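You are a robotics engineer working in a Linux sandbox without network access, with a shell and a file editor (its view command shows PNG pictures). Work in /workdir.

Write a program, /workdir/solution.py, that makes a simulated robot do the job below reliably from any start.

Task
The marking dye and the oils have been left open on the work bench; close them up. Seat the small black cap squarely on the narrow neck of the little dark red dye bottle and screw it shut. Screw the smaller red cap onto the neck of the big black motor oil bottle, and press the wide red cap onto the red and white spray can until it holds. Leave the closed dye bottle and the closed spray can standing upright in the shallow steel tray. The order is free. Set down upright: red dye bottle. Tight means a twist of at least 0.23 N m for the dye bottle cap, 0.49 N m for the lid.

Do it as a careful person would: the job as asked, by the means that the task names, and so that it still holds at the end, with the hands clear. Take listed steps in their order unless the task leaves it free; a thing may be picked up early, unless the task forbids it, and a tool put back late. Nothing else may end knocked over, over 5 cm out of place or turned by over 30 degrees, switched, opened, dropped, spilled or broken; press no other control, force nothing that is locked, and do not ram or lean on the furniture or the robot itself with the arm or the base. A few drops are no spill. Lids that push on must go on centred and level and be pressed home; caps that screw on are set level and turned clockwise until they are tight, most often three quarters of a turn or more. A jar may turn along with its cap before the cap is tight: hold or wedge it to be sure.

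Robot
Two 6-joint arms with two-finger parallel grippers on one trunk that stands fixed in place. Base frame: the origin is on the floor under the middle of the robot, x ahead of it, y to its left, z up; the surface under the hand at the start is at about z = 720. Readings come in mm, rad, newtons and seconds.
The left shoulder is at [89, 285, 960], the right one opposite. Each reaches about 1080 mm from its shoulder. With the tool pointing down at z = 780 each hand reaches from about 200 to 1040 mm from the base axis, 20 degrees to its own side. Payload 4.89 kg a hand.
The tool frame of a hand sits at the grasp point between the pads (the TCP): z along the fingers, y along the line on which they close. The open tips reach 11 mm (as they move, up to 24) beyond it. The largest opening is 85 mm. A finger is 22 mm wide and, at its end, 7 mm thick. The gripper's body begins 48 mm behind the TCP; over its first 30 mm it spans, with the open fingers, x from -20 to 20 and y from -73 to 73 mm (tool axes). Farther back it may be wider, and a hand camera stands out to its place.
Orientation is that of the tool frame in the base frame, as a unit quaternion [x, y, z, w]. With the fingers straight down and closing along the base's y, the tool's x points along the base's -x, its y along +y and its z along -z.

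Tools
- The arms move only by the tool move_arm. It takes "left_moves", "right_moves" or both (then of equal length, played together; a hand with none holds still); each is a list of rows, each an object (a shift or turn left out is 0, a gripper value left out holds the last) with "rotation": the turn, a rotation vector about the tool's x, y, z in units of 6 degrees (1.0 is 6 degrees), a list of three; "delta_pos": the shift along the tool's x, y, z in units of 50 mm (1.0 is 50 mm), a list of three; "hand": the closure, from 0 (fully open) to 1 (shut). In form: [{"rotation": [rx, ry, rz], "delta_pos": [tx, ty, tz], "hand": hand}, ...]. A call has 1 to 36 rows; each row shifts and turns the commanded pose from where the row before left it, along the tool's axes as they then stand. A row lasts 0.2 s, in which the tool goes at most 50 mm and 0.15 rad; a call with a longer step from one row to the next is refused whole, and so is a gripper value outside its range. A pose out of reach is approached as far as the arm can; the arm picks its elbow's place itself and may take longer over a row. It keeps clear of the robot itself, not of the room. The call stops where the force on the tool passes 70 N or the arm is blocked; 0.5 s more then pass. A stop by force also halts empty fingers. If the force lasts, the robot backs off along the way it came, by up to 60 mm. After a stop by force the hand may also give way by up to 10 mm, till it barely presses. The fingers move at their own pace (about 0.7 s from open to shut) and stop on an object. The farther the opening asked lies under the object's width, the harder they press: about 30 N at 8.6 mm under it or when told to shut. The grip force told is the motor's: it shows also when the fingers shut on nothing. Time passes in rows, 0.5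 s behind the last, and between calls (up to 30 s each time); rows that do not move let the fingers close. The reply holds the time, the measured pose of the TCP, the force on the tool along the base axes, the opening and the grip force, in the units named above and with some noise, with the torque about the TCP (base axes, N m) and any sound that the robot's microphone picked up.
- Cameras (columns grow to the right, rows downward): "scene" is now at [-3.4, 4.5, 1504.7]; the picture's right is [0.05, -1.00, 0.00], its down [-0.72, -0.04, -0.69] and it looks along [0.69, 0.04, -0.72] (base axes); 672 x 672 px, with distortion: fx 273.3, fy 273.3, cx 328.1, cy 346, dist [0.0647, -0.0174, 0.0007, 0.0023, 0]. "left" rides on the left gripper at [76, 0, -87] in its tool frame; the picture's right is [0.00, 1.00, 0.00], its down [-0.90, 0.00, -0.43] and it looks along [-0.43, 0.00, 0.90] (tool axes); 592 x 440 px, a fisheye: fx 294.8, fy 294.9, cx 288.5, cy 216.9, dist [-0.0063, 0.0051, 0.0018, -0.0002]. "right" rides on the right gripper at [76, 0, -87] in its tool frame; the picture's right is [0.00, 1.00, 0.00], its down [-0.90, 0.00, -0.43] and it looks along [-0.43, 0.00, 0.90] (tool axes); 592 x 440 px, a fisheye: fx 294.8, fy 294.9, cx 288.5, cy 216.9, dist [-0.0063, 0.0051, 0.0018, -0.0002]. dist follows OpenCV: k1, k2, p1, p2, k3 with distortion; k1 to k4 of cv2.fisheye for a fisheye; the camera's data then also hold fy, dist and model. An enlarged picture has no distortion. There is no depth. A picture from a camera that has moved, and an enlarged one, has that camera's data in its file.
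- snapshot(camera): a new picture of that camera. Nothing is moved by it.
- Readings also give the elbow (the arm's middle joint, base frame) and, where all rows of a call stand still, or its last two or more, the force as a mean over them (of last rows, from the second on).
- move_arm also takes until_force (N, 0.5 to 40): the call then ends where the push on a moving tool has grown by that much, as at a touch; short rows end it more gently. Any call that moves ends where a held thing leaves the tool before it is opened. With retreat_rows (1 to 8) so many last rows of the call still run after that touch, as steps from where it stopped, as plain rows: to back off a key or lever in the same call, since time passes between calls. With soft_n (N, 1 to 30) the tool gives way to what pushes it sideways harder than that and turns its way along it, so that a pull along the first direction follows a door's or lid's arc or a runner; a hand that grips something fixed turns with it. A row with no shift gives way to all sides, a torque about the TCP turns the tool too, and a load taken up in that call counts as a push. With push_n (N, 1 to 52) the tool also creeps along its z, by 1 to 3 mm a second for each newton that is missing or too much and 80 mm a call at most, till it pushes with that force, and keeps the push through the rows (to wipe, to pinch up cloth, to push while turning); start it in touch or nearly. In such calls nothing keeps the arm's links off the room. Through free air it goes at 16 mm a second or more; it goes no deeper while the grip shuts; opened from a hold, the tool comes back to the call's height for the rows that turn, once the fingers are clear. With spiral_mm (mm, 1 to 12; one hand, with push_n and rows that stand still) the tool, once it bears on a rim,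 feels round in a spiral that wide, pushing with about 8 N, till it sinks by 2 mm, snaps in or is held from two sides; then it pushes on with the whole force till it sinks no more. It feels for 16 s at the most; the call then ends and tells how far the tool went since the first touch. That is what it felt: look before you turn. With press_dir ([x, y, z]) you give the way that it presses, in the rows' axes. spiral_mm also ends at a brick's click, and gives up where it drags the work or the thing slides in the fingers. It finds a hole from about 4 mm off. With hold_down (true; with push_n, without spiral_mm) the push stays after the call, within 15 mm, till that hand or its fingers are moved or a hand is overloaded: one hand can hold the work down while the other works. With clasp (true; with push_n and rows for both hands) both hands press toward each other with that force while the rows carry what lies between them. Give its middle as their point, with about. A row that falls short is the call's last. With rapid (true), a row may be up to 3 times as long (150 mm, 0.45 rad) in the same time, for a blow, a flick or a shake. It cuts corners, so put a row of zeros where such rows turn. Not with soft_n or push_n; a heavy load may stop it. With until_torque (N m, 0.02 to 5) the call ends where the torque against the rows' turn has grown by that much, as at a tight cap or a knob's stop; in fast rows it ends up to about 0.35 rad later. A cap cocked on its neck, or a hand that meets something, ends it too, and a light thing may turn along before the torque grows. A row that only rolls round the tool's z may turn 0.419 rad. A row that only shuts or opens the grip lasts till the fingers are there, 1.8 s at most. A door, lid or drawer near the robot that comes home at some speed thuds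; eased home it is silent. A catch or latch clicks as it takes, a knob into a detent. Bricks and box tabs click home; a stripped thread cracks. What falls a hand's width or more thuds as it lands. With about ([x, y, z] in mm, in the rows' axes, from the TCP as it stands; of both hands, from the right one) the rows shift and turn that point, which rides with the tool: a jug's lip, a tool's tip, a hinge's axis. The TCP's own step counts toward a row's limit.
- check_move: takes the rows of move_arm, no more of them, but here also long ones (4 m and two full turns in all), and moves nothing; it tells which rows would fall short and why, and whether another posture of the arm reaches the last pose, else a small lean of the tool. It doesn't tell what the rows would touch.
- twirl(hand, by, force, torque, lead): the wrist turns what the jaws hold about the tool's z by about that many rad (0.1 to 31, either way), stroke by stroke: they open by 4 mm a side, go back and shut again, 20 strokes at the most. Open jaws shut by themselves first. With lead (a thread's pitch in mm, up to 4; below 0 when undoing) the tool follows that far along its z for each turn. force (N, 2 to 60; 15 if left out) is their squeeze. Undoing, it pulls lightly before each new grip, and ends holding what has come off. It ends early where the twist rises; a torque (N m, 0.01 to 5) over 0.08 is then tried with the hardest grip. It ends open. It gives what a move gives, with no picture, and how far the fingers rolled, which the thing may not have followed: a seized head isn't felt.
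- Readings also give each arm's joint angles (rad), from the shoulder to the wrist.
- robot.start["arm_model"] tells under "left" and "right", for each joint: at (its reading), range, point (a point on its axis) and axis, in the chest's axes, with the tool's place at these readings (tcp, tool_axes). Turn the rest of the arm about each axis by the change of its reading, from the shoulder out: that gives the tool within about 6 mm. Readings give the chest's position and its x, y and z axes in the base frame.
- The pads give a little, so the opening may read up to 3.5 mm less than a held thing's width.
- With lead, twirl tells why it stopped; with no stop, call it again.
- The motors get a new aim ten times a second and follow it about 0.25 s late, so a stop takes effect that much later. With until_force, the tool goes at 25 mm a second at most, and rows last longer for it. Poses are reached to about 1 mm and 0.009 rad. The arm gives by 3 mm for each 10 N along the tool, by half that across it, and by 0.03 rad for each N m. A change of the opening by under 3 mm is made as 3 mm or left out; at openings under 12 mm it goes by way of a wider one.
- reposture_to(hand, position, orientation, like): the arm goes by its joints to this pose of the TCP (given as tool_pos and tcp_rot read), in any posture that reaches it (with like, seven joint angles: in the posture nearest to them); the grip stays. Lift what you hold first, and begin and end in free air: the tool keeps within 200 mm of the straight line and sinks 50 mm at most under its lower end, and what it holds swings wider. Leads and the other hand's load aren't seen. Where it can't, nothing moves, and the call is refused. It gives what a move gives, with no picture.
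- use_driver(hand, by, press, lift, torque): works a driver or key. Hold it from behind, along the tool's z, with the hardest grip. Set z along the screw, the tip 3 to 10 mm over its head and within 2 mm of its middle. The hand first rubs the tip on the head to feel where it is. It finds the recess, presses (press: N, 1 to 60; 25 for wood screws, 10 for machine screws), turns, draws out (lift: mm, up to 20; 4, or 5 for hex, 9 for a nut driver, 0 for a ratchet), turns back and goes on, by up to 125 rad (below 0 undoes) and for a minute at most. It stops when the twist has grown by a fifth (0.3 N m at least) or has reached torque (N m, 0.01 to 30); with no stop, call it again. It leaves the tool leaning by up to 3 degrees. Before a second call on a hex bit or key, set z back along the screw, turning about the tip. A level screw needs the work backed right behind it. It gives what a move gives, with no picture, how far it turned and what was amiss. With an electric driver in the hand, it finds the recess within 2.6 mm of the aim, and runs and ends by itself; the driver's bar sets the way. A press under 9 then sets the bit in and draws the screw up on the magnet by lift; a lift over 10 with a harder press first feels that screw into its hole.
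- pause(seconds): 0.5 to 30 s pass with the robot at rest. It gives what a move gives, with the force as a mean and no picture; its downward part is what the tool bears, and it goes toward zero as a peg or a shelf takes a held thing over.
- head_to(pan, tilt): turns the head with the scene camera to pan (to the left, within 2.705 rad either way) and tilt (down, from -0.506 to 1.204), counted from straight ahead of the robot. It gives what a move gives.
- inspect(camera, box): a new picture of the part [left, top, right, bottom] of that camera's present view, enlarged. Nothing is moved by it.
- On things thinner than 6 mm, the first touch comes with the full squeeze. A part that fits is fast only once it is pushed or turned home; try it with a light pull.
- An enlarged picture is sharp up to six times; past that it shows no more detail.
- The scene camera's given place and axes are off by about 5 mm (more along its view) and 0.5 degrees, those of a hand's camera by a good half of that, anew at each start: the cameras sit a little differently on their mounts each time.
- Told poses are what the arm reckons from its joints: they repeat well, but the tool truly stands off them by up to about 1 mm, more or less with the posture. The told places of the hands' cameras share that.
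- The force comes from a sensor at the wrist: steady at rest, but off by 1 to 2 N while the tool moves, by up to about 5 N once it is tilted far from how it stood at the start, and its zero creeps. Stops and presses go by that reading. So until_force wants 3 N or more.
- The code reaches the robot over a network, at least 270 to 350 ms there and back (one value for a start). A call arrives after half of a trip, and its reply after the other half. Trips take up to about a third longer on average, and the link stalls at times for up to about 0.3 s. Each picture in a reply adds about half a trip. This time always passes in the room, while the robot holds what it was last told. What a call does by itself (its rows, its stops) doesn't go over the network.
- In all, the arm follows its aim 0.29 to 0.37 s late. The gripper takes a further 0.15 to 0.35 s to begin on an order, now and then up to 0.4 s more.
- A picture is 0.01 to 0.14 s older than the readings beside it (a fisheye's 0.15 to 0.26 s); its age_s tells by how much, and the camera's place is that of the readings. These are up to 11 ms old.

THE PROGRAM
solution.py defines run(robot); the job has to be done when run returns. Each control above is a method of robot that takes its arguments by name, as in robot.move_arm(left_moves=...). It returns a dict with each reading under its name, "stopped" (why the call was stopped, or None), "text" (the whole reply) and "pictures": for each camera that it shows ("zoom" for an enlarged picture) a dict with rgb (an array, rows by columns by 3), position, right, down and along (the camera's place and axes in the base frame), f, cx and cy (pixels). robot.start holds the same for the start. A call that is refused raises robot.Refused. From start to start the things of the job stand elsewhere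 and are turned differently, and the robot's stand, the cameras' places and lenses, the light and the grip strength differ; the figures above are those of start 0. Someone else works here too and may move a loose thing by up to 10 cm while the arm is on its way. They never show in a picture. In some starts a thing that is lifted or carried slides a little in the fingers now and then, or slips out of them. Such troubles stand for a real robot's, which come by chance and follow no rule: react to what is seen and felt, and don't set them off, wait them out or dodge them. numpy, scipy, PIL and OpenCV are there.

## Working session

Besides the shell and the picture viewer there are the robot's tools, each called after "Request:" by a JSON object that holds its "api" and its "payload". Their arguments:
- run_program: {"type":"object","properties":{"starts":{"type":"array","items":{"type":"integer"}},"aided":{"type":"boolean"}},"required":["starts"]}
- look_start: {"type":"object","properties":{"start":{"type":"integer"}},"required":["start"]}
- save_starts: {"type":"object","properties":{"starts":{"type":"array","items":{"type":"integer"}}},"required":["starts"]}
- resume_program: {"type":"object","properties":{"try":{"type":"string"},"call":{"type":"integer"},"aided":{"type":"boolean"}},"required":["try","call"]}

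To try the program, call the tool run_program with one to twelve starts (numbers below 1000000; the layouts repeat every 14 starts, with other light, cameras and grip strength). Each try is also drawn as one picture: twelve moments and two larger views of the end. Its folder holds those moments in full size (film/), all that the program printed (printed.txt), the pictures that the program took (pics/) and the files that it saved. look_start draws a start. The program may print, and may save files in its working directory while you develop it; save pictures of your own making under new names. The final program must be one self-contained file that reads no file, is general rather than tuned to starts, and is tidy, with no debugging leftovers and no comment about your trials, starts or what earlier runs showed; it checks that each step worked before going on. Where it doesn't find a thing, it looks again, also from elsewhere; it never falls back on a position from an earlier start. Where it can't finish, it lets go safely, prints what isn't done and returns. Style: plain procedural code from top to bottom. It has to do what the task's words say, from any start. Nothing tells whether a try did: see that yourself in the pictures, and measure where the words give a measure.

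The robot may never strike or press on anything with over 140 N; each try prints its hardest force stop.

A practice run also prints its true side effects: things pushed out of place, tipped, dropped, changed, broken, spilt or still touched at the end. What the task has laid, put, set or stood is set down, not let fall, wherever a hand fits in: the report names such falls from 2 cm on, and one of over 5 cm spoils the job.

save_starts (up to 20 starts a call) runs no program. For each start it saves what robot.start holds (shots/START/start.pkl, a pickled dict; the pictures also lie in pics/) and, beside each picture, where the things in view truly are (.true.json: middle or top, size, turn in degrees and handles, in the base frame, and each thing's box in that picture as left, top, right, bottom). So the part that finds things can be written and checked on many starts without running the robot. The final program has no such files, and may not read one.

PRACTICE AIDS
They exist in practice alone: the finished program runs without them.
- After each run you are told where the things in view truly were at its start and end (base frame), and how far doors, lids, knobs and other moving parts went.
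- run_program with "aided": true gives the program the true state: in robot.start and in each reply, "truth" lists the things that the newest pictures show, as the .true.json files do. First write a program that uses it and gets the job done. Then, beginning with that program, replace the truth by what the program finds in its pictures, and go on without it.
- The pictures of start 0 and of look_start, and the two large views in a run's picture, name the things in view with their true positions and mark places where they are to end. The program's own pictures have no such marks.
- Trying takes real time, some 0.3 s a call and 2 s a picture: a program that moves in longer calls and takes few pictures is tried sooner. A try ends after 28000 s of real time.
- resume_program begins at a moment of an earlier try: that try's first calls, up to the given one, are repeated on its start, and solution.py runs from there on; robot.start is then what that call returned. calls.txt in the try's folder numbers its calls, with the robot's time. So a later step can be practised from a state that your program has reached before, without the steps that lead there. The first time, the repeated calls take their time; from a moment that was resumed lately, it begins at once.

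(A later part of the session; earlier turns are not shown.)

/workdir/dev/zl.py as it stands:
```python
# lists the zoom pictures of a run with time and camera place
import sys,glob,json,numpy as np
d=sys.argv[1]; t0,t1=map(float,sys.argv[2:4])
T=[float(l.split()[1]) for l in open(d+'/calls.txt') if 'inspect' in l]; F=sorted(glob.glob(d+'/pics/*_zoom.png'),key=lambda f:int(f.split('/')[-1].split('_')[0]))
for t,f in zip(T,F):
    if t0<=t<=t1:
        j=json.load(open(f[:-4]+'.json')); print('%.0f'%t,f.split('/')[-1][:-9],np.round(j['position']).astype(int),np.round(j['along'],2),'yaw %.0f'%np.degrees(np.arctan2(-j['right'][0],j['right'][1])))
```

```bash
cd /workdir && sed -n '1165,1375p' solution.py
```

```text
        spots.append((worth() - 0.01 * np.linalg.norm(spot[:2] - home[:2]), spot))
    places[name] = home
    spots = [spot for value, spot in sorted(spots, key=lambda s: -s[0])[:4] if value > worth() + 3]
    if spots:
        gap, hand = max((carrying_plan(hand, name, spots)[0], hand) for hand in SIDE)
        if gap > NARROW:
            carry(hand, name, spots)


def landing_room(name, spot):
    return max(set_downs('left', body_grip(name, *way), [spot])[1].max() for way in CARRIES[name])


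def tray_spot(name):
    """The end of the tray that has room for this thing and leaves the most for the other."""
    other, places, yaw = 'dye' if name == 'can' else 'can', state['places'], np.radians(place_of('tray')[2])
    ends = [foot_of('tray', TRAY_FLOOR) + 58.0 * end * np.array([np.cos(yaw), np.sin(yaw), 0.0]) for end in (-1, 1)]
    home, rooms = place_of(name), []
    for spot, rest in (ends, ends[::-1]):
        rooms.append(landing_room(name, spot))
        if other in places and not in_tray(other):
            places[name] = np.array([*spot[:2], 0.0])
            rooms[-1] = min(rooms[-1], landing_room(other, rest))
            places[name] = home
    return ends[int(np.argmax(rooms))]


def stand_in_tray(name):
    def room():
        return carrying_plan('left', name, spots)[0]
    park('right')
    locate_tray()
    if in_tray(name):
        view_from('left', foot_of(name, 0.7 * HEIGHT[name]), (15, 0, -15), 260.0)
        confirm('left', name)
    else:
        spots = [tray_spot(name)]
        if room() < 8:
            move_aside(name, room)
        carry('left', name, spots)
        locate_tray()
    if not in_tray(name):
        raise RuntimeError(f'the {name} is not in the tray')
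    state['stowed'].add(name)


# ---------------------------------------------------------------- righting what has fallen

def on_fallen_axis(name, height):
    """The point of the fallen thing's axis that would be at that height if it stood."""
    yaw, from_middle = np.radians(place_of(name)[2]), height - BULK['fallen ' + name][0][1]
    return foot_of(name, WIDTH[name] / 2) + from_middle * np.array([np.cos(yaw), np.sin(yaw), 0.0])


def fallen_grasps(hand, name, height, tilt):
    """Ways to take the fallen thing so that the hand has that height and tilt on it once it is upright."""
    yaws = wrapped(place_of(name)[2] + (180 if tilt > 0 else 0)) + np.array([-360, 0, 360])
    poses = backed(np.array([[*on_fallen_axis(name, height), yaw, tilt - 90 * np.sign(tilt)] for yaw in yaws]), 7.0)
    stages = [raised(poses, LIFT + 80), raised(poses, 60), poses]
    return stages, merit(hand, stages, 85.0, [name, 'tray'], alone=True)


def righting_plan(name):
    """The roomiest way to take the fallen thing and stand it on a bare spot, as (gap, hand, height, tilt)."""
    spots = free_spots(name)
    if not spots:
        raise RuntimeError(f'there is no bare spot for the {name}')
    return max((min(fallen_grasps(hand, name, *way)[1].max(), set_downs(hand, body_grip(name, *way), spots)[1].max()),
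                hand, *way) for way in RIGHTINGS[name] for hand in SIDE)


def take_fallen(hand, name, height, tilt):
    set_opening(hand, 85)
    measure(hand, name)
    stages = go_to_best(hand, *fallen_grasps(hand, name, height, tilt))
    confirm(hand, name)
    glide(hand, stages[1], step=20.0)
    take_hold(hand, name, stages)


def move_to_bare_spot(hand, grip):
    """Lift the fallen thing that the hand has closed on and set it down in the middle of the bare strip."""
    note_grip(hand, grip)
    glide(hand, raised(pose_of(hand), LIFT + 80), step=10.0)
    check_grip(hand, grip)
    spots = free_spots(grip['name'])
    off_middle = np.abs(np.array(spots) - np.mean(state['bare'], axis=0)) @ [0.1, 0.01, 0.0]
    go_to_best(hand, *set_downs(hand, grip, spots), np.repeat(off_middle, len(YAWS)), grip['load'])
    check_grip(hand, grip)
    touch_down(hand, grip)
    leave_standing(hand, grip)


def draw_out(name):
    """Take the fallen thing wherever a hand fits in, and lay it where there is room to right it."""
    def room(plan):
        return fallen_grasps(plan[0], name, *plan[1:])[1].max() + 0.05 * plan[1] - 0.05 * abs(abs(plan[2]) - 90)
    hand, height, tilt = max(((hand, height, sign * tilt) for hand in SIDE for height in range(25, 90, 15)
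                              for sign in (-1, 1) for tilt in range(45, 136, 15)), key=room)
    take_fallen(hand, name, height, tilt)
    pose, yaw, radius = pose_of(hand), place_of(name)[2], WIDTH[name] / 2
    balls = [on_fallen_axis(name, z) - pose[:3] for z in np.linspace(20, BULK[name][-1][0] - 20, 5)]
    move_to_bare_spot(hand, dict(grip_at(pose, name), load=[(*(ball @ tool_axes(pose)), radius + 2) for ball in balls]))
    state['fallen'].add(name)
    state['places'][name][2] = yaw + pose_of(hand)[3] - pose[3]


def stand_up(name):
    """Take the fallen bottle or can from above, swing it upright and stand it on a bare spot."""
    if righting_plan(name)[0] < 2 * NARROW:
        draw_out(name)
    _, hand, height, tilt = righting_plan(name)
    take_fallen(hand, name, height, tilt)
    move_to_bare_spot(hand, body_grip(name, height, tilt))
    confirm(hand, name)


def quarter_turns(hand, cap, spot):
    """Poses just above those that take the upturned cap, lay it on its side, take it anew and set it upright."""
    height, pinch = max(15.0, HEIGHT[cap] / 2), (0, 0, tip_reach(WIDTH[cap]) - 7)
    stages, radius = [], WIDTH[cap] / 2
    for z, tilt, end in ((height, 52, 0), (radius + 1, -38, 1), (radius + 1, 52, -1), (height, -38, 0)):
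        poses = fan(spot + (z + 8) * UP, [tilt], pinch)
        poses[:, :2] += end * (height - HEIGHT[cap] / 2) * unit(tool_axes(poses)[:, :2, 0])
        stages.append(poses)
    stages = [raised(stages[0], 60), *stages, raised(stages[-1], 60)]
    return stages, merit(hand, stages + [(stages[2] + stages[3]) / 2], cap_opening(cap), [cap], alone=True)


def turn_over(cap):
    """Take the upturned cap to a bare spot and tip it upright there in two quarter turns."""
    def room(plan):
        return min(cap_grasps(plan[0], cap)[1].max() + 10, quarter_turns(plan[0], cap, plan[1])[1].max())
    hand, spot = max(((hand, spot) for spot in [foot_of(cap)] + free_spots(cap) for hand in SIDE), key=room)
    park(OTHER[hand])
    grip = pick_cap(hand, cap)
    go_to_best(hand, *set_downs(hand, grip, [spot]), 0.0, grip['load'])
    touch_down(hand, grip)
    leave_standing(hand, grip)
    set_opening(hand, cap_opening(cap))
    _, *poses, away = go_to_best(hand, *quarter_turns(hand, cap, foot_of(cap)))
    for take, put in (poses[:2], poses[2:]):
        glide(hand, take, step=10.0, turn=5.0)
        feel(hand, raised(take, -8), 8.0, step=2.0)
        if not pinch_cap(hand, cap):
            let_go(hand, cap_opening(cap), raised(take, 60))
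            raise RuntimeError(f'the {cap} was missed')
        glide(hand, raised(take, 20), raised(put, 20), step=10.0, turn=5.0)
        feel(hand, raised(put, -11), 8.0, step=2.0)
        let_go(hand, cap_opening(cap), put)
    glide(hand, away)
    if is_upturned(hand, cap):
        raise RuntimeError(f'the {cap} still lies open side up')


def undo_fall(name):
    """Stand the bottle or the can up if it lies, and turn its cap over if that has landed open side up."""
    cap = name + ' cap'
    if name in state['fallen']:
        stand_up(name)
    if cap in state['dropped'] and name not in state['closed']:
        hand = hand_for_cap(name)
        park(OTHER[hand])
        if is_upturned(hand, cap):
            turn_over(cap)


# ---------------------------------------------------------------- the job

def recover():
    """Put down whatever a hand still holds, then open and withdraw both hands."""
    if state['held']:
        hand, grip, home = state['held']
        if is_gripping(hand, grip['name']) and np.linalg.norm((foot_in(hand, grip) - home)[:2]) > 10:
            stages, gaps = set_downs(hand, grip, [home] + free_spots(grip['name']))
            distance = np.linalg.norm(stages[0][:, :2] - home[:2], axis=1)
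            attempt(go_to_best, hand, stages, gaps, 0.1 * distance, grip['load'])
        if reading(hand, 'gripper_width') > 10 and reading(hand, 'grip_force') > 3:
            touch_down(hand, grip)
            leave_standing(hand, grip)
        else:
            state['dropped'].add(grip['name'])
            state['places'][grip['name']] = np.array([*foot_in(hand, grip)[:2], 0.0])
            let_go(hand, 85, backed(pose_of(hand), 50.0))
    for hand in SIDE:
        set_opening(hand, 85)
    for hand in sorted(SIDE, key=lambda hand: -abs(pose_of(hand)[4])):
        park(hand)


def note_bare_spots():
    """The things of the job stand on a bare strip of the bench, which runs on to the right shoulder."""
    feet = np.array([place for name, place in state['places'].items() if name != 'tray'])
    state['bare'] = [np.array([x, y, BENCH]) for x in np.linspace(feet[:, 0].min() + 10, feet[:, 0].max() - 10, 3)
                     for y in np.arange(feet[:, 1].max() - 20, shoulder('right')[1], -50.0)]


def persevere(step, name):
    """Look the bench over and do the step, afresh after each mishap; return whether it was done."""
    for _ in range(8):
        attempt(survey)
        if not state['bare'] and len(state['places']) > 3:
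            note_bare_spots()
        if attempt(undo_fall, name) and attempt(step, name):
            return True
        attempt(recover)
    return False


def run(robot):
    state.update(robot=robot, reply=robot.start, places={}, bare=[], held=None)
```

```bash
cd /workdir && cp solution.py dev/old/clean_046.py && cp -r src dev/old/src_046
```

```text
(no output)
```

Request:
{"api": "run_program", "payload": {"starts": [840,841,843,844,846,847,849,850,851,852,853,863], "aided": false}}

```text
start 840: the program ran to its end; ended at 2238 s after 988 calls; force stops 0; side effects: lubricant tipped; lubricant on the floor; lubricant/cap on the floor; lubricant/cap was dropped, not set down; lubricant was dropped, not set down; picture: runs/046_start840/film.png
truly, at the start (base frame, mm): marking dye bottle middle [514.0, 305.0, 789.0], turned 32.0 degrees; steel parts tray middle [956.0, 210.0, 731.0], turned -88.0 degrees; motor oil bottle middle [594.0, -20.0, 831.0], turned -174.0 degrees; penetrating oil can middle [402.0, -253.0, 801.0], turned 98.0 degrees; bench scale tare button middle [665.0, 185.0, 739.0], slid to -0.0 (shut 0.0, open 2.0); bench scale middle [751.0, 240.0, 729.0], turned -90.0 degrees; dye bottle cap middle [471.0, 150.0, 727.0], turned -90.0 degrees; lid middle [451.0, -90.0, 743.0], turned -90.0 degrees; lid middle [441.0, 50.0, 731.0], turned -90.0 degrees
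truly, at the end (base frame, mm): marking dye bottle middle [958.0, 269.0, 793.0], turned 32.0 degrees; steel parts tray middle [956.0, 210.0, 731.0], turned -88.0 degrees; motor oil bottle middle [594.0, -21.0, 831.0], turned -174.0 degrees; penetrating oil can middle [925.0, -805.0, 33.0], turned 1.0 degrees; lid middle [594.0, -21.0, 936.0], turned 3.0 degrees
truly, parts that move: bench scale tare button slides from 0 (shut) to 2 (open) mm: -0 at the start, -0 to -0 on the way, -0 at the end
stand_in_tray: the left hand was stopped: stopped in row 8 (left hand): the held thing left the tool; the commanded pose is now the measured one
stand_in_tray: the can is not where it was
stand_in_tray: the can is not where it was
stand_in_tray: the can is not where it was
stand_in_tray: the can is not where it was
stand_in_tray: the can is not where it was
stand_in_tray: the can is not where it was
stand_in_tray: the can is not where it was
Not done: stand the spray can in the tray

start 841: the program ran to its end; ended at 1014 s after 526 calls; force stops 0; side effects: none; picture: runs/046_start841/film.png
truly, at the start (base frame, mm): marking dye bottle middle [332.0, 238.0, 789.0], turned 5.0 degrees; steel parts tray middle [715.0, 205.0, 731.0], turned -88.0 degrees; motor oil bottle middle [341.0, 72.0, 831.0], turned 103.0 degrees; penetrating oil can middle [358.0, -118.0, 801.0], turned -31.0 degrees; worn dressing stone middle [765.0, 525.0, 1059.0], turned -65.0 degrees; worn dressing stone middle [780.0, 600.0, 1055.0], turned -100.0 degrees; grease tin lid middle [765.0, 612.0, 926.0], turned -90.0 degrees; worn dressing stone middle [865.0, 555.0, 1057.0], turned -55.0 degrees; long tee wrench middle [753.0, 454.0, 790.0], turned -104.0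 degrees; grease tin middle [765.0, 612.0, 867.0], turned -90.0 degrees; middle tee wrench middle [830.0, 444.0, 805.0], turned -52.0 degrees; sanding drum middle [945.0, 522.0, 1051.0], turned -90.0 degrees; wad of cotton waste middle [935.0, 521.0, 951.0]; short tee wrench middle [898.0, 448.0, 828.0], turned -28.0 degrees; sanding drum middle [940.0, 615.0, 1065.0], turned -90.0 degrees; bench scale middle [510.0, 235.0, 729.0], turned -90.0 degrees
truly, at the end (base frame, mm): marking dye bottle middle [711.0, 265.0, 793.0], turned 74.0 degrees; steel parts tray middle [715.0, 205.0, 731.0], turned -88.0 degrees; motor oil bottle middle [341.0, 72.0, 831.0], turned 102.0 degrees; penetrating oil can middle [715.0, 151.0, 805.0], turned -21.0 degrees; worn dressing stone middle [765.0, 525.0, 1059.0], turned -65.0 degrees; steel tee bracket middle [515.0, -330.0, 757.0], turned -86.0 degrees; worn dressing stone middle [780.0, 600.0, 1055.0], turned -100.0 degrees; earth magnet middle [648.0, -476.0, 755.0], turned -115.0 degrees; steel base plate middle [645.0, -335.0, 736.0], turned -93.0 degrees
truly, parts that move: bench scale tare button slides from 0 (shut) to 2 (open) mm: -0 at the start, -0 to -0 on the way, -0 at the end

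start 843: the program ran to its end; ended at 966 s after 517 calls; force stops 0; side effects: none; picture: runs/046_start843/film.png
truly, at the start (base frame, mm): marking dye bottle middle [293.0, 103.0, 789.0], turned 18.0 degrees; steel parts tray middle [797.0, 202.0, 731.0], turned 112.0 degrees; motor oil bottle middle [362.0, -115.0, 831.0], turned -65.0 degrees; penetrating oil can middle [259.0, -250.0, 801.0], turned -62.0 degrees; steel tee bracket middle [565.0, -330.0, 757.0], turned -86.0 degrees; bench scale middle [505.0, 190.0, 729.0], turned -90.0 degrees; wire brush middle [530.0, 15.0, 740.0], turned 0.0 degrees; bench scale tare button middle [419.0, 135.0, 739.0], slid to -0.0 (shut 0.0, open 2.0); steel base plate middle [695.0, -335.0, 736.0], turned -93.0 degrees; earth magnet middle [698.0, -476.0, 755.0], turned -115.0 degrees; steel pipe foot middle [690.0, -200.0, 759.0], turned -90.0 degrees; worn dressing stone middle [815.0, 525.0, 1059.0], turned -65.0 degrees; pliers middle [547.0, -73.0, 728.0], turned 5.0 degrees
truly, at the end (base frame, mm): marking dye bottle middle [771.0, 250.0, 793.0], turned -14.0 degrees; steel parts tray middle [797.0, 202.0, 731.0], turned 112.0 degrees; motor oil bottle middle [363.0, -115.0, 831.0], turned -65.0 degrees; penetrating oil can middle [818.0, 141.0, 805.0], turned 89.0 degrees; lid middle [363.0, -115.0, 936.0], turned 8.0 degrees; steel tee bracket middle [565.0, -330.0, 757.0], turned -86.0 degrees; worn dressing stone middle [815.0, 525.0, 1059.0], turned -65.0 degrees
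truly, parts that move: bench scale tare button slides from 0 (shut) to 2 (open) mm: -0 at the start, -0 to -0 on the way, -0 at the end

start 844: the program ran to its end; ended at 1132 s after 589 calls; force stops 0; side effects: none; picture: runs/046_start844/film.png
truly, at the start (base frame, mm): marking dye bottle middle [380.0, 252.0, 789.0], turned 131.0 degrees; steel parts tray middle [863.0, 234.0, 731.0], turned 1.0 degrees; motor oil bottle middle [377.0, -145.0, 831.0], turned 96.0 degrees; penetrating oil can middle [410.0, -267.0, 801.0], turned 86.0 degrees; bench scale middle [574.0, 190.0, 729.0], turned -90.0 degrees; bench scale tare button middle [488.0, 135.0, 739.0], slid to -0.0 (shut 0.0, open 2.0); wire brush middle [599.0, 15.0, 740.0], turned 0.0 degrees; steel tee bracket middle [615.0, -330.0, 757.0], turned -86.0 degrees; worn dressing stone middle [865.0, 525.0, 1059.0], turned -65.0 degrees
truly, at the end (base frame, mm): marking dye bottle middle [805.0, 235.0, 793.0], turned 129.0 degrees; steel parts tray middle [863.0, 234.0, 731.0], turned 1.0 degrees; motor oil bottle middle [377.0, -145.0, 831.0], turned 95.0 degrees; penetrating oil can middle [921.0, 241.0, 805.0], turned 22.0 degrees; lid middle [377.0, -145.0, 936.0], turned 6.0 degrees; steel tee bracket middle [615.0, -330.0, 757.0], turned -86.0 degrees
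truly, parts that move: bench scale tare button slides from 0 (shut) to 2 (open) mm: -0 at the start, -0 to -0 on the way, -0 at the end; feed slide switch turns from 0 (shut) to 90 (open) degrees: 0 at the start, 0 to 0 on the way, 0 at the end
stand_in_tray: the can has slid down in the fingers

start 846: the program ran to its end; ended at 1075 s after 587 calls; force stops 0; side effects: none; picture: runs/046_start846/film.png
truly, at the start (base frame, mm): marking dye bottle middle [268.0, 288.0, 789.0], turned -84.0 degrees; steel parts tray middle [827.0, 184.0, 731.0], turned -86.0 degrees; motor oil bottle middle [320.0, 57.0, 831.0], turned 64.0 degrees; penetrating oil can middle [380.0, -105.0, 801.0], turned 109.0 degrees; worn dressing stone middle [815.0, 575.0, 1059.0], turned -65.0 degrees; pliers middle [572.0, -23.0, 728.0], turned 5.0 degrees; steel pipe foot middle [690.0, -150.0, 759.0], turned -90.0 degrees; worn dressing stone middle [830.0, 650.0, 1055.0], turned -100.0 degrees; wire brush middle [555.0, 65.0, 740.0], turned 0.0 degrees; steel tee bracket middle [565.0, -280.0, 757.0], turned -86.0 degrees; worn dressing stone middle [915.0, 605.0, 1057.0], turned -55.0 degrees; grease tin lid middle [815.0, 662.0, 926.0], turned -90.0 degrees; steel base plate middle [695.0, -285.0, 736.0], turned -93.0 degrees; long tee wrench middle [803.0, 504.0, 790.0], turned -104.0 degrees; bench scale middle [530.0, 240.0, 729.0], turned -90.0 degrees
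truly, at the end (base frame, mm): marking dye bottle middle [827.0, 241.0, 793.0], turned -151.0 degrees; steel parts tray middle [827.0, 184.0, 731.0], turned -86.0 degrees; motor oil bottle middle [317.0, 57.0, 831.0], turned 64.0 degrees; penetrating oil can middle [834.0, 125.0, 805.0], turned 73.0 degrees; steel tee bracket middle [565.0, -280.0, 757.0], turned -86.0 degrees
truly, parts that move: bench scale tare button slides from 0 (shut) to 2 (open) mm: -0 at the start, -0 to -0 on the way, -0 at the end
stand_in_tray: the dye has slid down in the fingers

start 847: the program ran to its end; ended at 985 s after 525 calls; force stops 0; side effects: none; picture: runs/046_start847/film.png
truly, at the start (base frame, mm): marking dye bottle middle [264.0, 204.0, 789.0], turned -90.0 degrees; steel parts tray middle [878.0, 250.0, 731.0], turned 92.0 degrees; motor oil bottle middle [455.0, -84.0, 831.0], turned 128.0 degrees; penetrating oil can middle [383.0, -218.0, 801.0], turned 12.0 degrees; bench scale middle [648.0, 240.0, 729.0], turned -90.0 degrees; bench scale tare button middle [562.0, 185.0, 739.0], slid to -0.0 (shut 0.0, open 2.0); worn dressing stone middle [865.0, 575.0, 1059.0], turned -65.0 degrees; steel tee bracket middle [615.0, -280.0, 757.0], turned -86.0 degrees; wire brush middle [673.0, 65.0, 740.0], turned 0.0 degrees; long tee wrench middle [853.0, 504.0, 790.0], turned -104.0 degrees; middle tee wrench middle [930.0, 494.0, 805.0], turned -52.0 degrees; steel base plate middle [745.0, -285.0, 736.0], turned -93.0 degrees; worn dressing stone middle [880.0, 650.0, 1055.0], turned -100.0 degrees; steel pipe foot middle [740.0, -150.0, 759.0], turned -90.0 degrees
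truly, at the end (base frame, mm): marking dye bottle middle [880.0, 186.0, 793.0], turned -90.0 degrees; steel parts tray middle [878.0, 250.0, 731.0], turned 92.0 degrees; motor oil bottle middle [454.0, -85.0, 831.0], turned 128.0 degrees; penetrating oil can middle [873.0, 306.0, 805.0], turned 83.0 degrees; lid middle [454.0, -85.0, 936.0], turned 8.0 degrees; steel tee bracket middle [615.0, -280.0, 757.0], turned -86.0 degrees
truly, parts that move: bench scale tare button slides from 0 (shut) to 2 (open) mm: -0 at the start, -0 to -0 on the way, -0 at the end

start 849: the program ran to its end; ended at 964 s after 503 calls; force stops 0; side effects: none; picture: runs/046_start849/film.png
truly, at the start (base frame, mm): marking dye bottle middle [388.0, 215.0, 789.0], turned -12.0 degrees; steel parts tray middle [844.0, 160.0, 731.0], turned -94.0 degrees; motor oil bottle middle [412.0, -117.0, 831.0], turned 82.0 degrees; penetrating oil can middle [228.0, -239.0, 801.0], turned -36.0 degrees; steel pipe foot middle [690.0, -200.0, 759.0], turned -90.0 degrees; steel tee bracket middle [565.0, -330.0, 757.0], turned -86.0 degrees; steel base plate middle [695.0, -335.0, 736.0], turned -93.0 degrees; steel lug middle [810.0, -230.0, 735.0], turned -75.0 degrees; pliers middle [631.0, -73.0, 728.0], turned 5.0 degrees; earth magnet middle [698.0, -476.0, 755.0], turned -115.0 degrees; bench scale tare button middle [503.0, 135.0, 739.0], slid to -0.0 (shut 0.0, open 2.0); wire brush middle [614.0, 15.0, 740.0], turned 0.0 degrees; angle iron offcut middle [825.0, -400.0, 735.0], turned -96.0 degrees; bench scale middle [589.0, 190.0, 729.0], turned -90.0 degrees
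truly, at the end (base frame, mm): marking dye bottle middle [846.0, 218.0, 793.0], turned -47.0 degrees; steel parts tray middle [844.0, 160.0, 731.0], turned -94.0 degrees; motor oil bottle middle [411.0, -118.0, 831.0], turned 81.0 degrees; penetrating oil can middle [839.0, 105.0, 805.0], turned 24.0 degrees; lid middle [411.0, -118.0, 936.0], turned 9.0 degrees; steel tee bracket middle [565.0, -330.0, 757.0], turned -86.0 degrees; worn dressing stone middle [815.0, 525.0, 1059.0], turned -65.0 degrees
truly, parts that move: bench scale tare button slides from 0 (shut) to 2 (open) mm: -0 at the start, -0 to -0 on the way, -0 at the end

start 850: the program ran to its end; ended at 1488 s after 726 calls; force stops 0; side effects: none; picture: runs/046_start850/film.png
truly, at the start (base frame, mm): marking dye bottle middle [293.0, 159.0, 789.0], turned -167.0 degrees; steel parts tray middle [830.0, 156.0, 731.0], turned -179.0 degrees; motor oil bottle middle [349.0, -44.0, 831.0], turned 87.0 degrees; penetrating oil can middle [415.0, -371.0, 801.0], turned 88.0 degrees; bench scale tare button middle [508.0, 85.0, 739.0], slid to -0.0 (shut 0.0, open 2.0); bench scale middle [594.0, 140.0, 729.0], turned -90.0 degrees; wire brush middle [619.0, -35.0, 740.0], turned 0.0 degrees; worn dressing stone middle [815.0, 475.0, 1059.0], turned -65.0 degrees; steel tee bracket middle [565.0, -380.0, 757.0], turned -86.0 degrees
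truly, at the end (base frame, mm): marking dye bottle middle [772.0, 154.0, 793.0], turned -172.0 degrees; steel parts tray middle [830.0, 156.0, 731.0], turned -179.0 degrees; motor oil bottle middle [350.0, -44.0, 831.0], turned 86.0 degrees; penetrating oil can middle [891.0, 155.0, 805.0], turned -36.0 degrees; steel tee bracket middle [565.0, -380.0, 757.0], turned -86.0 degrees; lid middle [350.0, -44.0, 936.0], turned 18.0 degrees; worn dressing stone middle [815.0, 475.0, 1059.0], turned -65.0 degrees
truly, parts that move: bench scale tare button slides from 0 (shut) to 2 (open) mm: -0 at the start, -0 to -0 on the way, -0 at the end; drive wheel turns from 0 (shut) to 360 (open) degrees: 0 at the start, 0 to 0 on the way, 0 at the end
stand_in_tray: the left hand was stopped: stopped in row 16 (left hand): the held thing left the tool; the commanded pose is now the measured one
undo_fall: the left hand was stopped: stopped in row 7 (left hand): the held thing left the tool; the commanded pose is now the measured one
stand_in_tray: the can has slid down in the fingers

start 851: the program ran to its end; ended at 993 s after 493 calls; force stops 0; side effects: none; picture: runs/046_start851/film.png
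truly, at the start (base frame, mm): marking dye bottle middle [464.0, 227.0, 789.0], turned -85.0 degrees; steel parts tray middle [968.0, 115.0, 731.0], turned 165.0 degrees; motor oil bottle middle [449.0, -20.0, 831.0], turned -80.0 degrees; penetrating oil can middle [388.0, -198.0, 801.0], turned -114.0 degrees; bench scale tare button middle [571.0, 185.0, 739.0], slid to -0.0 (shut 0.0, open 2.0); bench scale middle [657.0, 240.0, 729.0], turned -90.0 degrees; lid middle [357.0, -90.0, 743.0], turned -90.0 degrees
truly, at the end (base frame, mm): marking dye bottle middle [911.0, 137.0, 793.0], turned -86.0 degrees; steel parts tray middle [968.0, 115.0, 731.0], turned 165.0 degrees; motor oil bottle middle [449.0, -20.0, 831.0], turned -80.0 degrees; penetrating oil can middle [1023.0, 100.0, 805.0], turned -73.0 degrees; lid middle [449.0, -20.0, 936.0], turned 7.0 degrees
truly, parts that move: bench scale tare button slides from 0 (shut) to 2 (open) mm: -0 at the start, -0 to -0 on the way, -0 at the end

start 852: the program ran to its end; ended at 1196 s after 652 calls; force stops 0; side effects: none; picture: runs/046_start852/film.png
truly, at the start (base frame, mm): marking dye bottle middle [318.0, 268.0, 789.0], turned 28.0 degrees; steel parts tray middle [898.0, 152.0, 731.0], turned 101.0 degrees; motor oil bottle middle [424.0, 53.0, 831.0], turned 144.0 degrees; penetrating oil can middle [413.0, -102.0, 801.0], turned -155.0 degrees; steel tee bracket middle [615.0, -280.0, 757.0], turned -86.0 degrees; steel pipe foot middle [740.0, -150.0, 759.0], turned -90.0 degrees; pliers middle [652.0, 23.0, 728.0], turned 5.0 degrees; lid middle [310.0, -44.0, 743.0], turned -90.0 degrees
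truly, at the end (base frame, mm): marking dye bottle middle [888.0, 208.0, 793.0], turned -33.0 degrees; steel parts tray middle [898.0, 152.0, 731.0], turned 101.0 degrees; motor oil bottle middle [422.0, 53.0, 831.0], turned 144.0 degrees; penetrating oil can middle [909.0, 96.0, 805.0], turned 167.0 degrees; steel tee bracket middle [615.0, -280.0, 757.0], turned -86.0 degrees
truly, parts that move: bench scale tare button slides from 0 (shut) to 2 (open) mm: -0 at the start, -0 to -0 on the way, -0 at the end; feed slide switch turns from 0 (shut) to 90 (open) degrees: 0 at the start, 0 to 0 on the way, 0 at the end
stand_in_tray: the left hand has no room
stand_in_tray: the can has slid down in the fingers

start 853: the program ran to its end; ended at 1156 s after 588 calls; force stops 0; side effects: none; picture: runs/046_start853/film.png
truly, at the start (base frame, mm): marking dye bottle middle [263.0, 187.0, 789.0], turned -9.0 degrees; steel parts tray middle [900.0, 184.0, 731.0], turned -86.0 degrees; motor oil bottle middle [409.0, 84.0, 831.0], turned 102.0 degrees; penetrating oil can middle [466.0, -104.0, 801.0], turned -46.0 degrees; bench scale middle [610.0, 238.0, 729.0], turned -90.0 degrees; bench scale tare button middle [524.0, 183.0, 739.0], slid to -0.0 (shut 0.0, open 2.0); worn dressing stone middle [865.0, 525.0, 1059.0], turned -65.0 degrees; wire brush middle [635.0, 63.0, 740.0], turned 0.0 degrees; pliers middle [652.0, -25.0, 728.0], turned 5.0 degrees; steel pipe foot middle [740.0, -200.0, 759.0], turned -90.0 degrees; dye bottle cap middle [330.0, 148.0, 727.0], turned -90.0 degrees; long tee wrench middle [853.0, 454.0, 790.0], turned -104.0 degrees
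truly, at the end (base frame, mm): marking dye bottle middle [902.0, 245.0, 793.0], turned -89.0 degrees; steel parts tray middle [900.0, 184.0, 731.0], turned -86.0 degrees; motor oil bottle middle [408.0, 84.0, 831.0], turned 101.0 degrees; penetrating oil can middle [903.0, 135.0, 805.0], turned -75.0 degrees; steel tee bracket middle [615.0, -330.0, 757.0], turned -86.0 degrees
truly, parts that move: bench scale tare button slides from 0 (shut) to 2 (open) mm: -0 at the start, -0 to -0 on the way, -0 at the end
stand_in_tray: the left hand could not get where it was sent

start 863: the program ran to its end; ended at 1025 s after 557 calls; force stops 0; side effects: none; picture: runs/046_start863/film.png
truly, at the start (base frame, mm): marking dye bottle middle [388.0, 215.0, 789.0], turned -12.0 degrees; steel parts tray middle [844.0, 160.0, 731.0], turned -94.0 degrees; motor oil bottle middle [412.0, -117.0, 831.0], turned 82.0 degrees; penetrating oil can middle [228.0, -239.0, 801.0], turned -36.0 degrees; bench scale tare button middle [503.0, 135.0, 739.0], slid to -0.0 (shut 0.0, open 2.0); bench scale middle [589.0, 190.0, 729.0], turned -90.0 degrees; steel tee bracket middle [565.0, -330.0, 757.0], turned -86.0 degrees; steel base plate middle [695.0, -335.0, 736.0], turned -93.0 degrees; wire brush middle [614.0, 15.0, 740.0], turned 0.0 degrees; earth magnet middle [698.0, -476.0, 755.0], turned -115.0 degrees; worn dressing stone middle [815.0, 525.0, 1059.0], turned -65.0 degrees; steel pipe foot middle [690.0, -200.0, 759.0], turned -90.0 degrees; dye bottle cap middle [309.0, 100.0, 727.0], turned -90.0 degrees
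truly, at the end (base frame, mm): marking dye bottle middle [846.0, 218.0, 793.0], turned -63.0 degrees; steel parts tray middle [844.0, 160.0, 731.0], turned -94.0 degrees; motor oil bottle middle [414.0, -117.0, 831.0], turned 82.0 degrees; penetrating oil can middle [840.0, 102.0, 805.0], turned 23.0 degrees; lid middle [414.0, -117.0, 936.0], turned 6.0 degrees; steel tee bracket middle [565.0, -330.0, 757.0], turned -86.0 degrees; worn dressing stone middle [815.0, 525.0, 1059.0], turned -65.0 degrees
truly, parts that move: bench scale tare button slides from 0 (shut) to 2 (open) mm: -0 at the start, -0 to -0 on the way, -0 at the end
```

View /workdir/runs/046_start840/film.png

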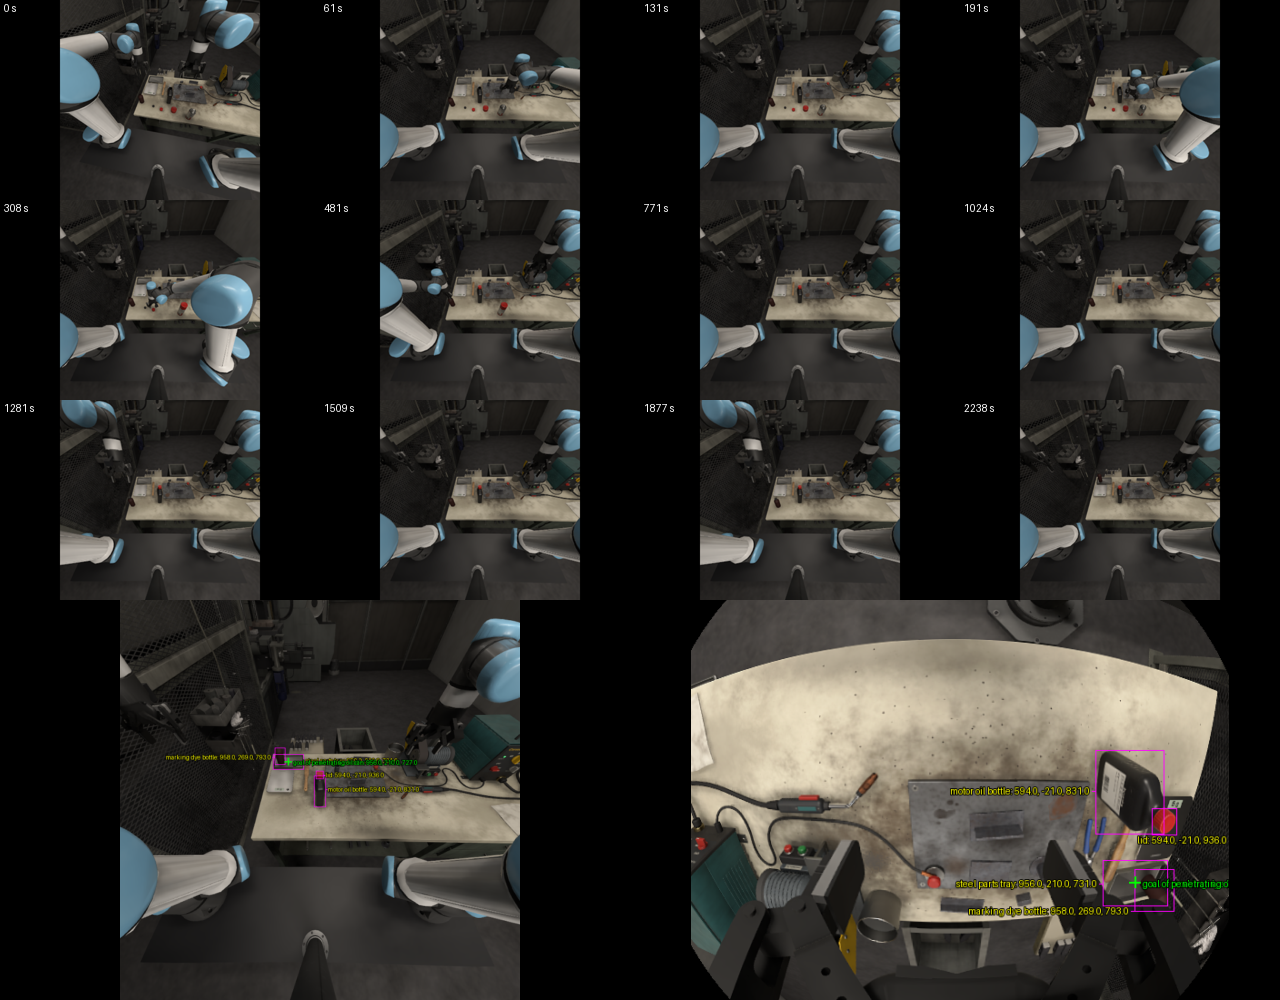

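```bash
cd /workdir; for s in 840 841 843 844 846 847 849 850 851 852 853 863; do echo "$s: $(ls runs/046_start$s/pics/*.png | wc -l) $(ls runs/046_start$s/pics/*.png | tail -8 | xargs -n1 basename | tr '\n' ' ')"; done; grep -n "held thing" runs/046_start840/calls.txt | cut -c1-300; head -5 runs/046_start840/calls.txt | cut -c1-300
```

```text
840: 162 959_zoom.png 964_zoom.png 967_zoom.png 968_zoom.png 973_zoom.png 981_zoom.png 988_zoom.png 995_zoom.png 
841: 80 508_zoom.png 514_zoom.png 517_zoom.png 523_zoom.png 526_zoom.png 532_zoom.png 535_zoom.png 540_zoom.png 
843: 80 497_zoom.png 504_zoom.png 507_zoom.png 512_zoom.png 515_zoom.png 522_zoom.png 525_zoom.png 530_zoom.png 
844: 102 575_zoom.png 581_zoom.png 584_zoom.png 589_zoom.png 592_zoom.png 599_zoom.png 602_zoom.png 607_zoom.png 
846: 95 573_zoom.png 581_zoom.png 584_zoom.png 590_zoom.png 593_zoom.png 599_zoom.png 602_zoom.png 606_zoom.png 
847: 80 506_zoom.png 513_zoom.png 516_zoom.png 522_zoom.png 525_zoom.png 531_zoom.png 534_zoom.png 539_zoom.png 
849: 80 484_zoom.png 491_zoom.png 494_zoom.png 499_zoom.png 502_zoom.png 508_zoom.png 511_zoom.png 517_zoom.png 
850: 121 714_zoom.png 721_zoom.png 724_zoom.png 729_zoom.png 732_zoom.png 738_zoom.png 741_zoom.png 747_zoom.png 
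851: 80 477_zoom.png 484_zoom.png 487_zoom.png 492_zoom.png 495_zoom.png 501_zoom.png 505_zoom.png 510_zoom.png 
852: 101 636_zoom.png 643_zoom.png 646_zoom.png 652_zoom.png 655_zoom.png 661_zoom.png 664_zoom.png 669_zoom.png 
853: 94 573_zoom.png 580_zoom.png 584_zoom.png 589_zoom.png 592_zoom.png 598_zoom.png 601_zoom.png 606_zoom.png 
863: 86 537_zoom.png 544_zoom.png 547_zoom.png 552_zoom.png 555_zoom.png 561_zoom.png 564_zoom.png 570_zoom.png 
1 1.3 s head_to
2 1.6 s snapshot
3 2.1 s check_move
4 4.8 s move_arm
5 5.1 s check_move
```

```bash
cd /workdir && ls runs/046_start840 && awk '$2>440 && $2<680' runs/046_start840/calls.txt | cut -c1-160 | tr '\n' ';' | cut -c1-3500; echo; python dev/zl.py 046_start840 480 700 2>&1 | head -40
```

```text
calls.txt
film
film.png
pics
printed.txt
solution.py
238 441.1 s move_arm;239 442.5 s pause;240 444.2 s move_arm;241 445.6 s pause;242 447.4 s move_arm;243 448.5 s move_arm;244 449.6 s move_arm;245 451.0 s pause;246 454.8 s move_arm;247 456.3 s pause;248 458.0 s move_arm;249 459.4 s pause;250 460.5 s move_arm;251 461.7 s move_arm;252 462.8 s move_arm;253 464.2 s pause;254 467.7 s move_arm;255 469.2 s pause;256 470.9 s move_arm;257 472.3 s pause;258 474.0 s move_arm;259 475.4 s pause;260 477.1 s move_arm;261 478.5 s pause;262 480.9 s move_arm;263 482.4 s move_arm;264 484.3 s move_arm;265 484.6 s check_move;266 488.3 s move_arm;267 488.6 s inspect;268 490.6 s move_arm;269 491.0 s check_move;270 491.3 s check_move;271 496.4 s move_arm;272 496.7 s inspect;273 499.9 s move_arm;274 500.3 s check_move;275 505.4 s move_arm;276 505.8 s check_move;277 506.1 s check_move;278 509.2 s move_arm;279 509.5 s check_move;280 510.6 s move_arm;281 510.9 s inspect;282 511.6 s check_move;283 519.4 s move_arm;284 519.7 s inspect;285 520.3 s check_move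;286 527.0 s move_arm;287 527.6 s check_move;288 528.0 s check_move;289 534.1 s move_arm;290 534.4 s inspect;291 538.8 s move_arm;292 541.1 s move_arm;293 542.5 s pause;294 542.8 s inspect;295 545.0 s move_arm;296 546.4 s pause;297 546.7 s inspect;298 549.1 s move_arm;299 550.5 s pause;300 550.8 s inspect;301 553.0 s move_arm;302 554.4 s pause;303 554.7 s inspect;304 557.1 s move_arm;305 558.5 s pause;306 558.8 s inspect;307 561.2 s move_arm;308 562.6 s pause;309 562.9 s inspect;310 565.0 s move_arm;311 566.4 s pause;312 566.8 s inspect;313 569.1 s move_arm;314 570.5 s pause;315 570.9 s inspect;316 573.2 s move_arm;317 574.6 s pause;318 574.9 s inspect;319 575.5 s check_move;320 575.9 s check_move;321 576.3 s check_move;322 576.8 s check_move;323 577.1 s check_move;324 579.4 s move_arm;325 580.8 s pause;326 583.0 s move_arm;327 584.9 s move_arm;328 586.0 s move_arm;329 587.5 s move_arm;330 587.8 s check_move;331 593.1 s move_arm;332 593.4 s inspect;333 616.7 s inspect;334 628.6 s move_arm;335 628.9 s check_move;336 629.3 s check_move;337 631.8 s move_arm;338 632.1 s inspect;339 644.7 s check_move;340 647.2 s move_arm;341 648.3 s move_arm;342 648.7 s check_move;343 649.0 s check_move;344 652.3 s move_arm;345 652.6 s inspect;346 665.8 s check_move;347 669.2 s move_arm;348 670.3 s move_arm;349 670.6 s check_move;350 671.0 s check_move;351 673.1 s move_arm;352 673.4 s inspect;

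Traceback (most recent call last):
  File "/workdir/dev/zl.py", line 4, in <module>
    T=[float(l.split()[1]) for l in open(d+'/calls.txt') if 'inspect' in l]; F=sorted(glob.glob(d+'/pics/*_zoom.png'),key=lambda f:int(f.split('/')[-1].split('_')[0]))
                                    ~~~~^^^^^^^^^^^^^^^^
FileNotFoundError: [Errno 2] No such file or directory: '046_start840/calls.txt'
```

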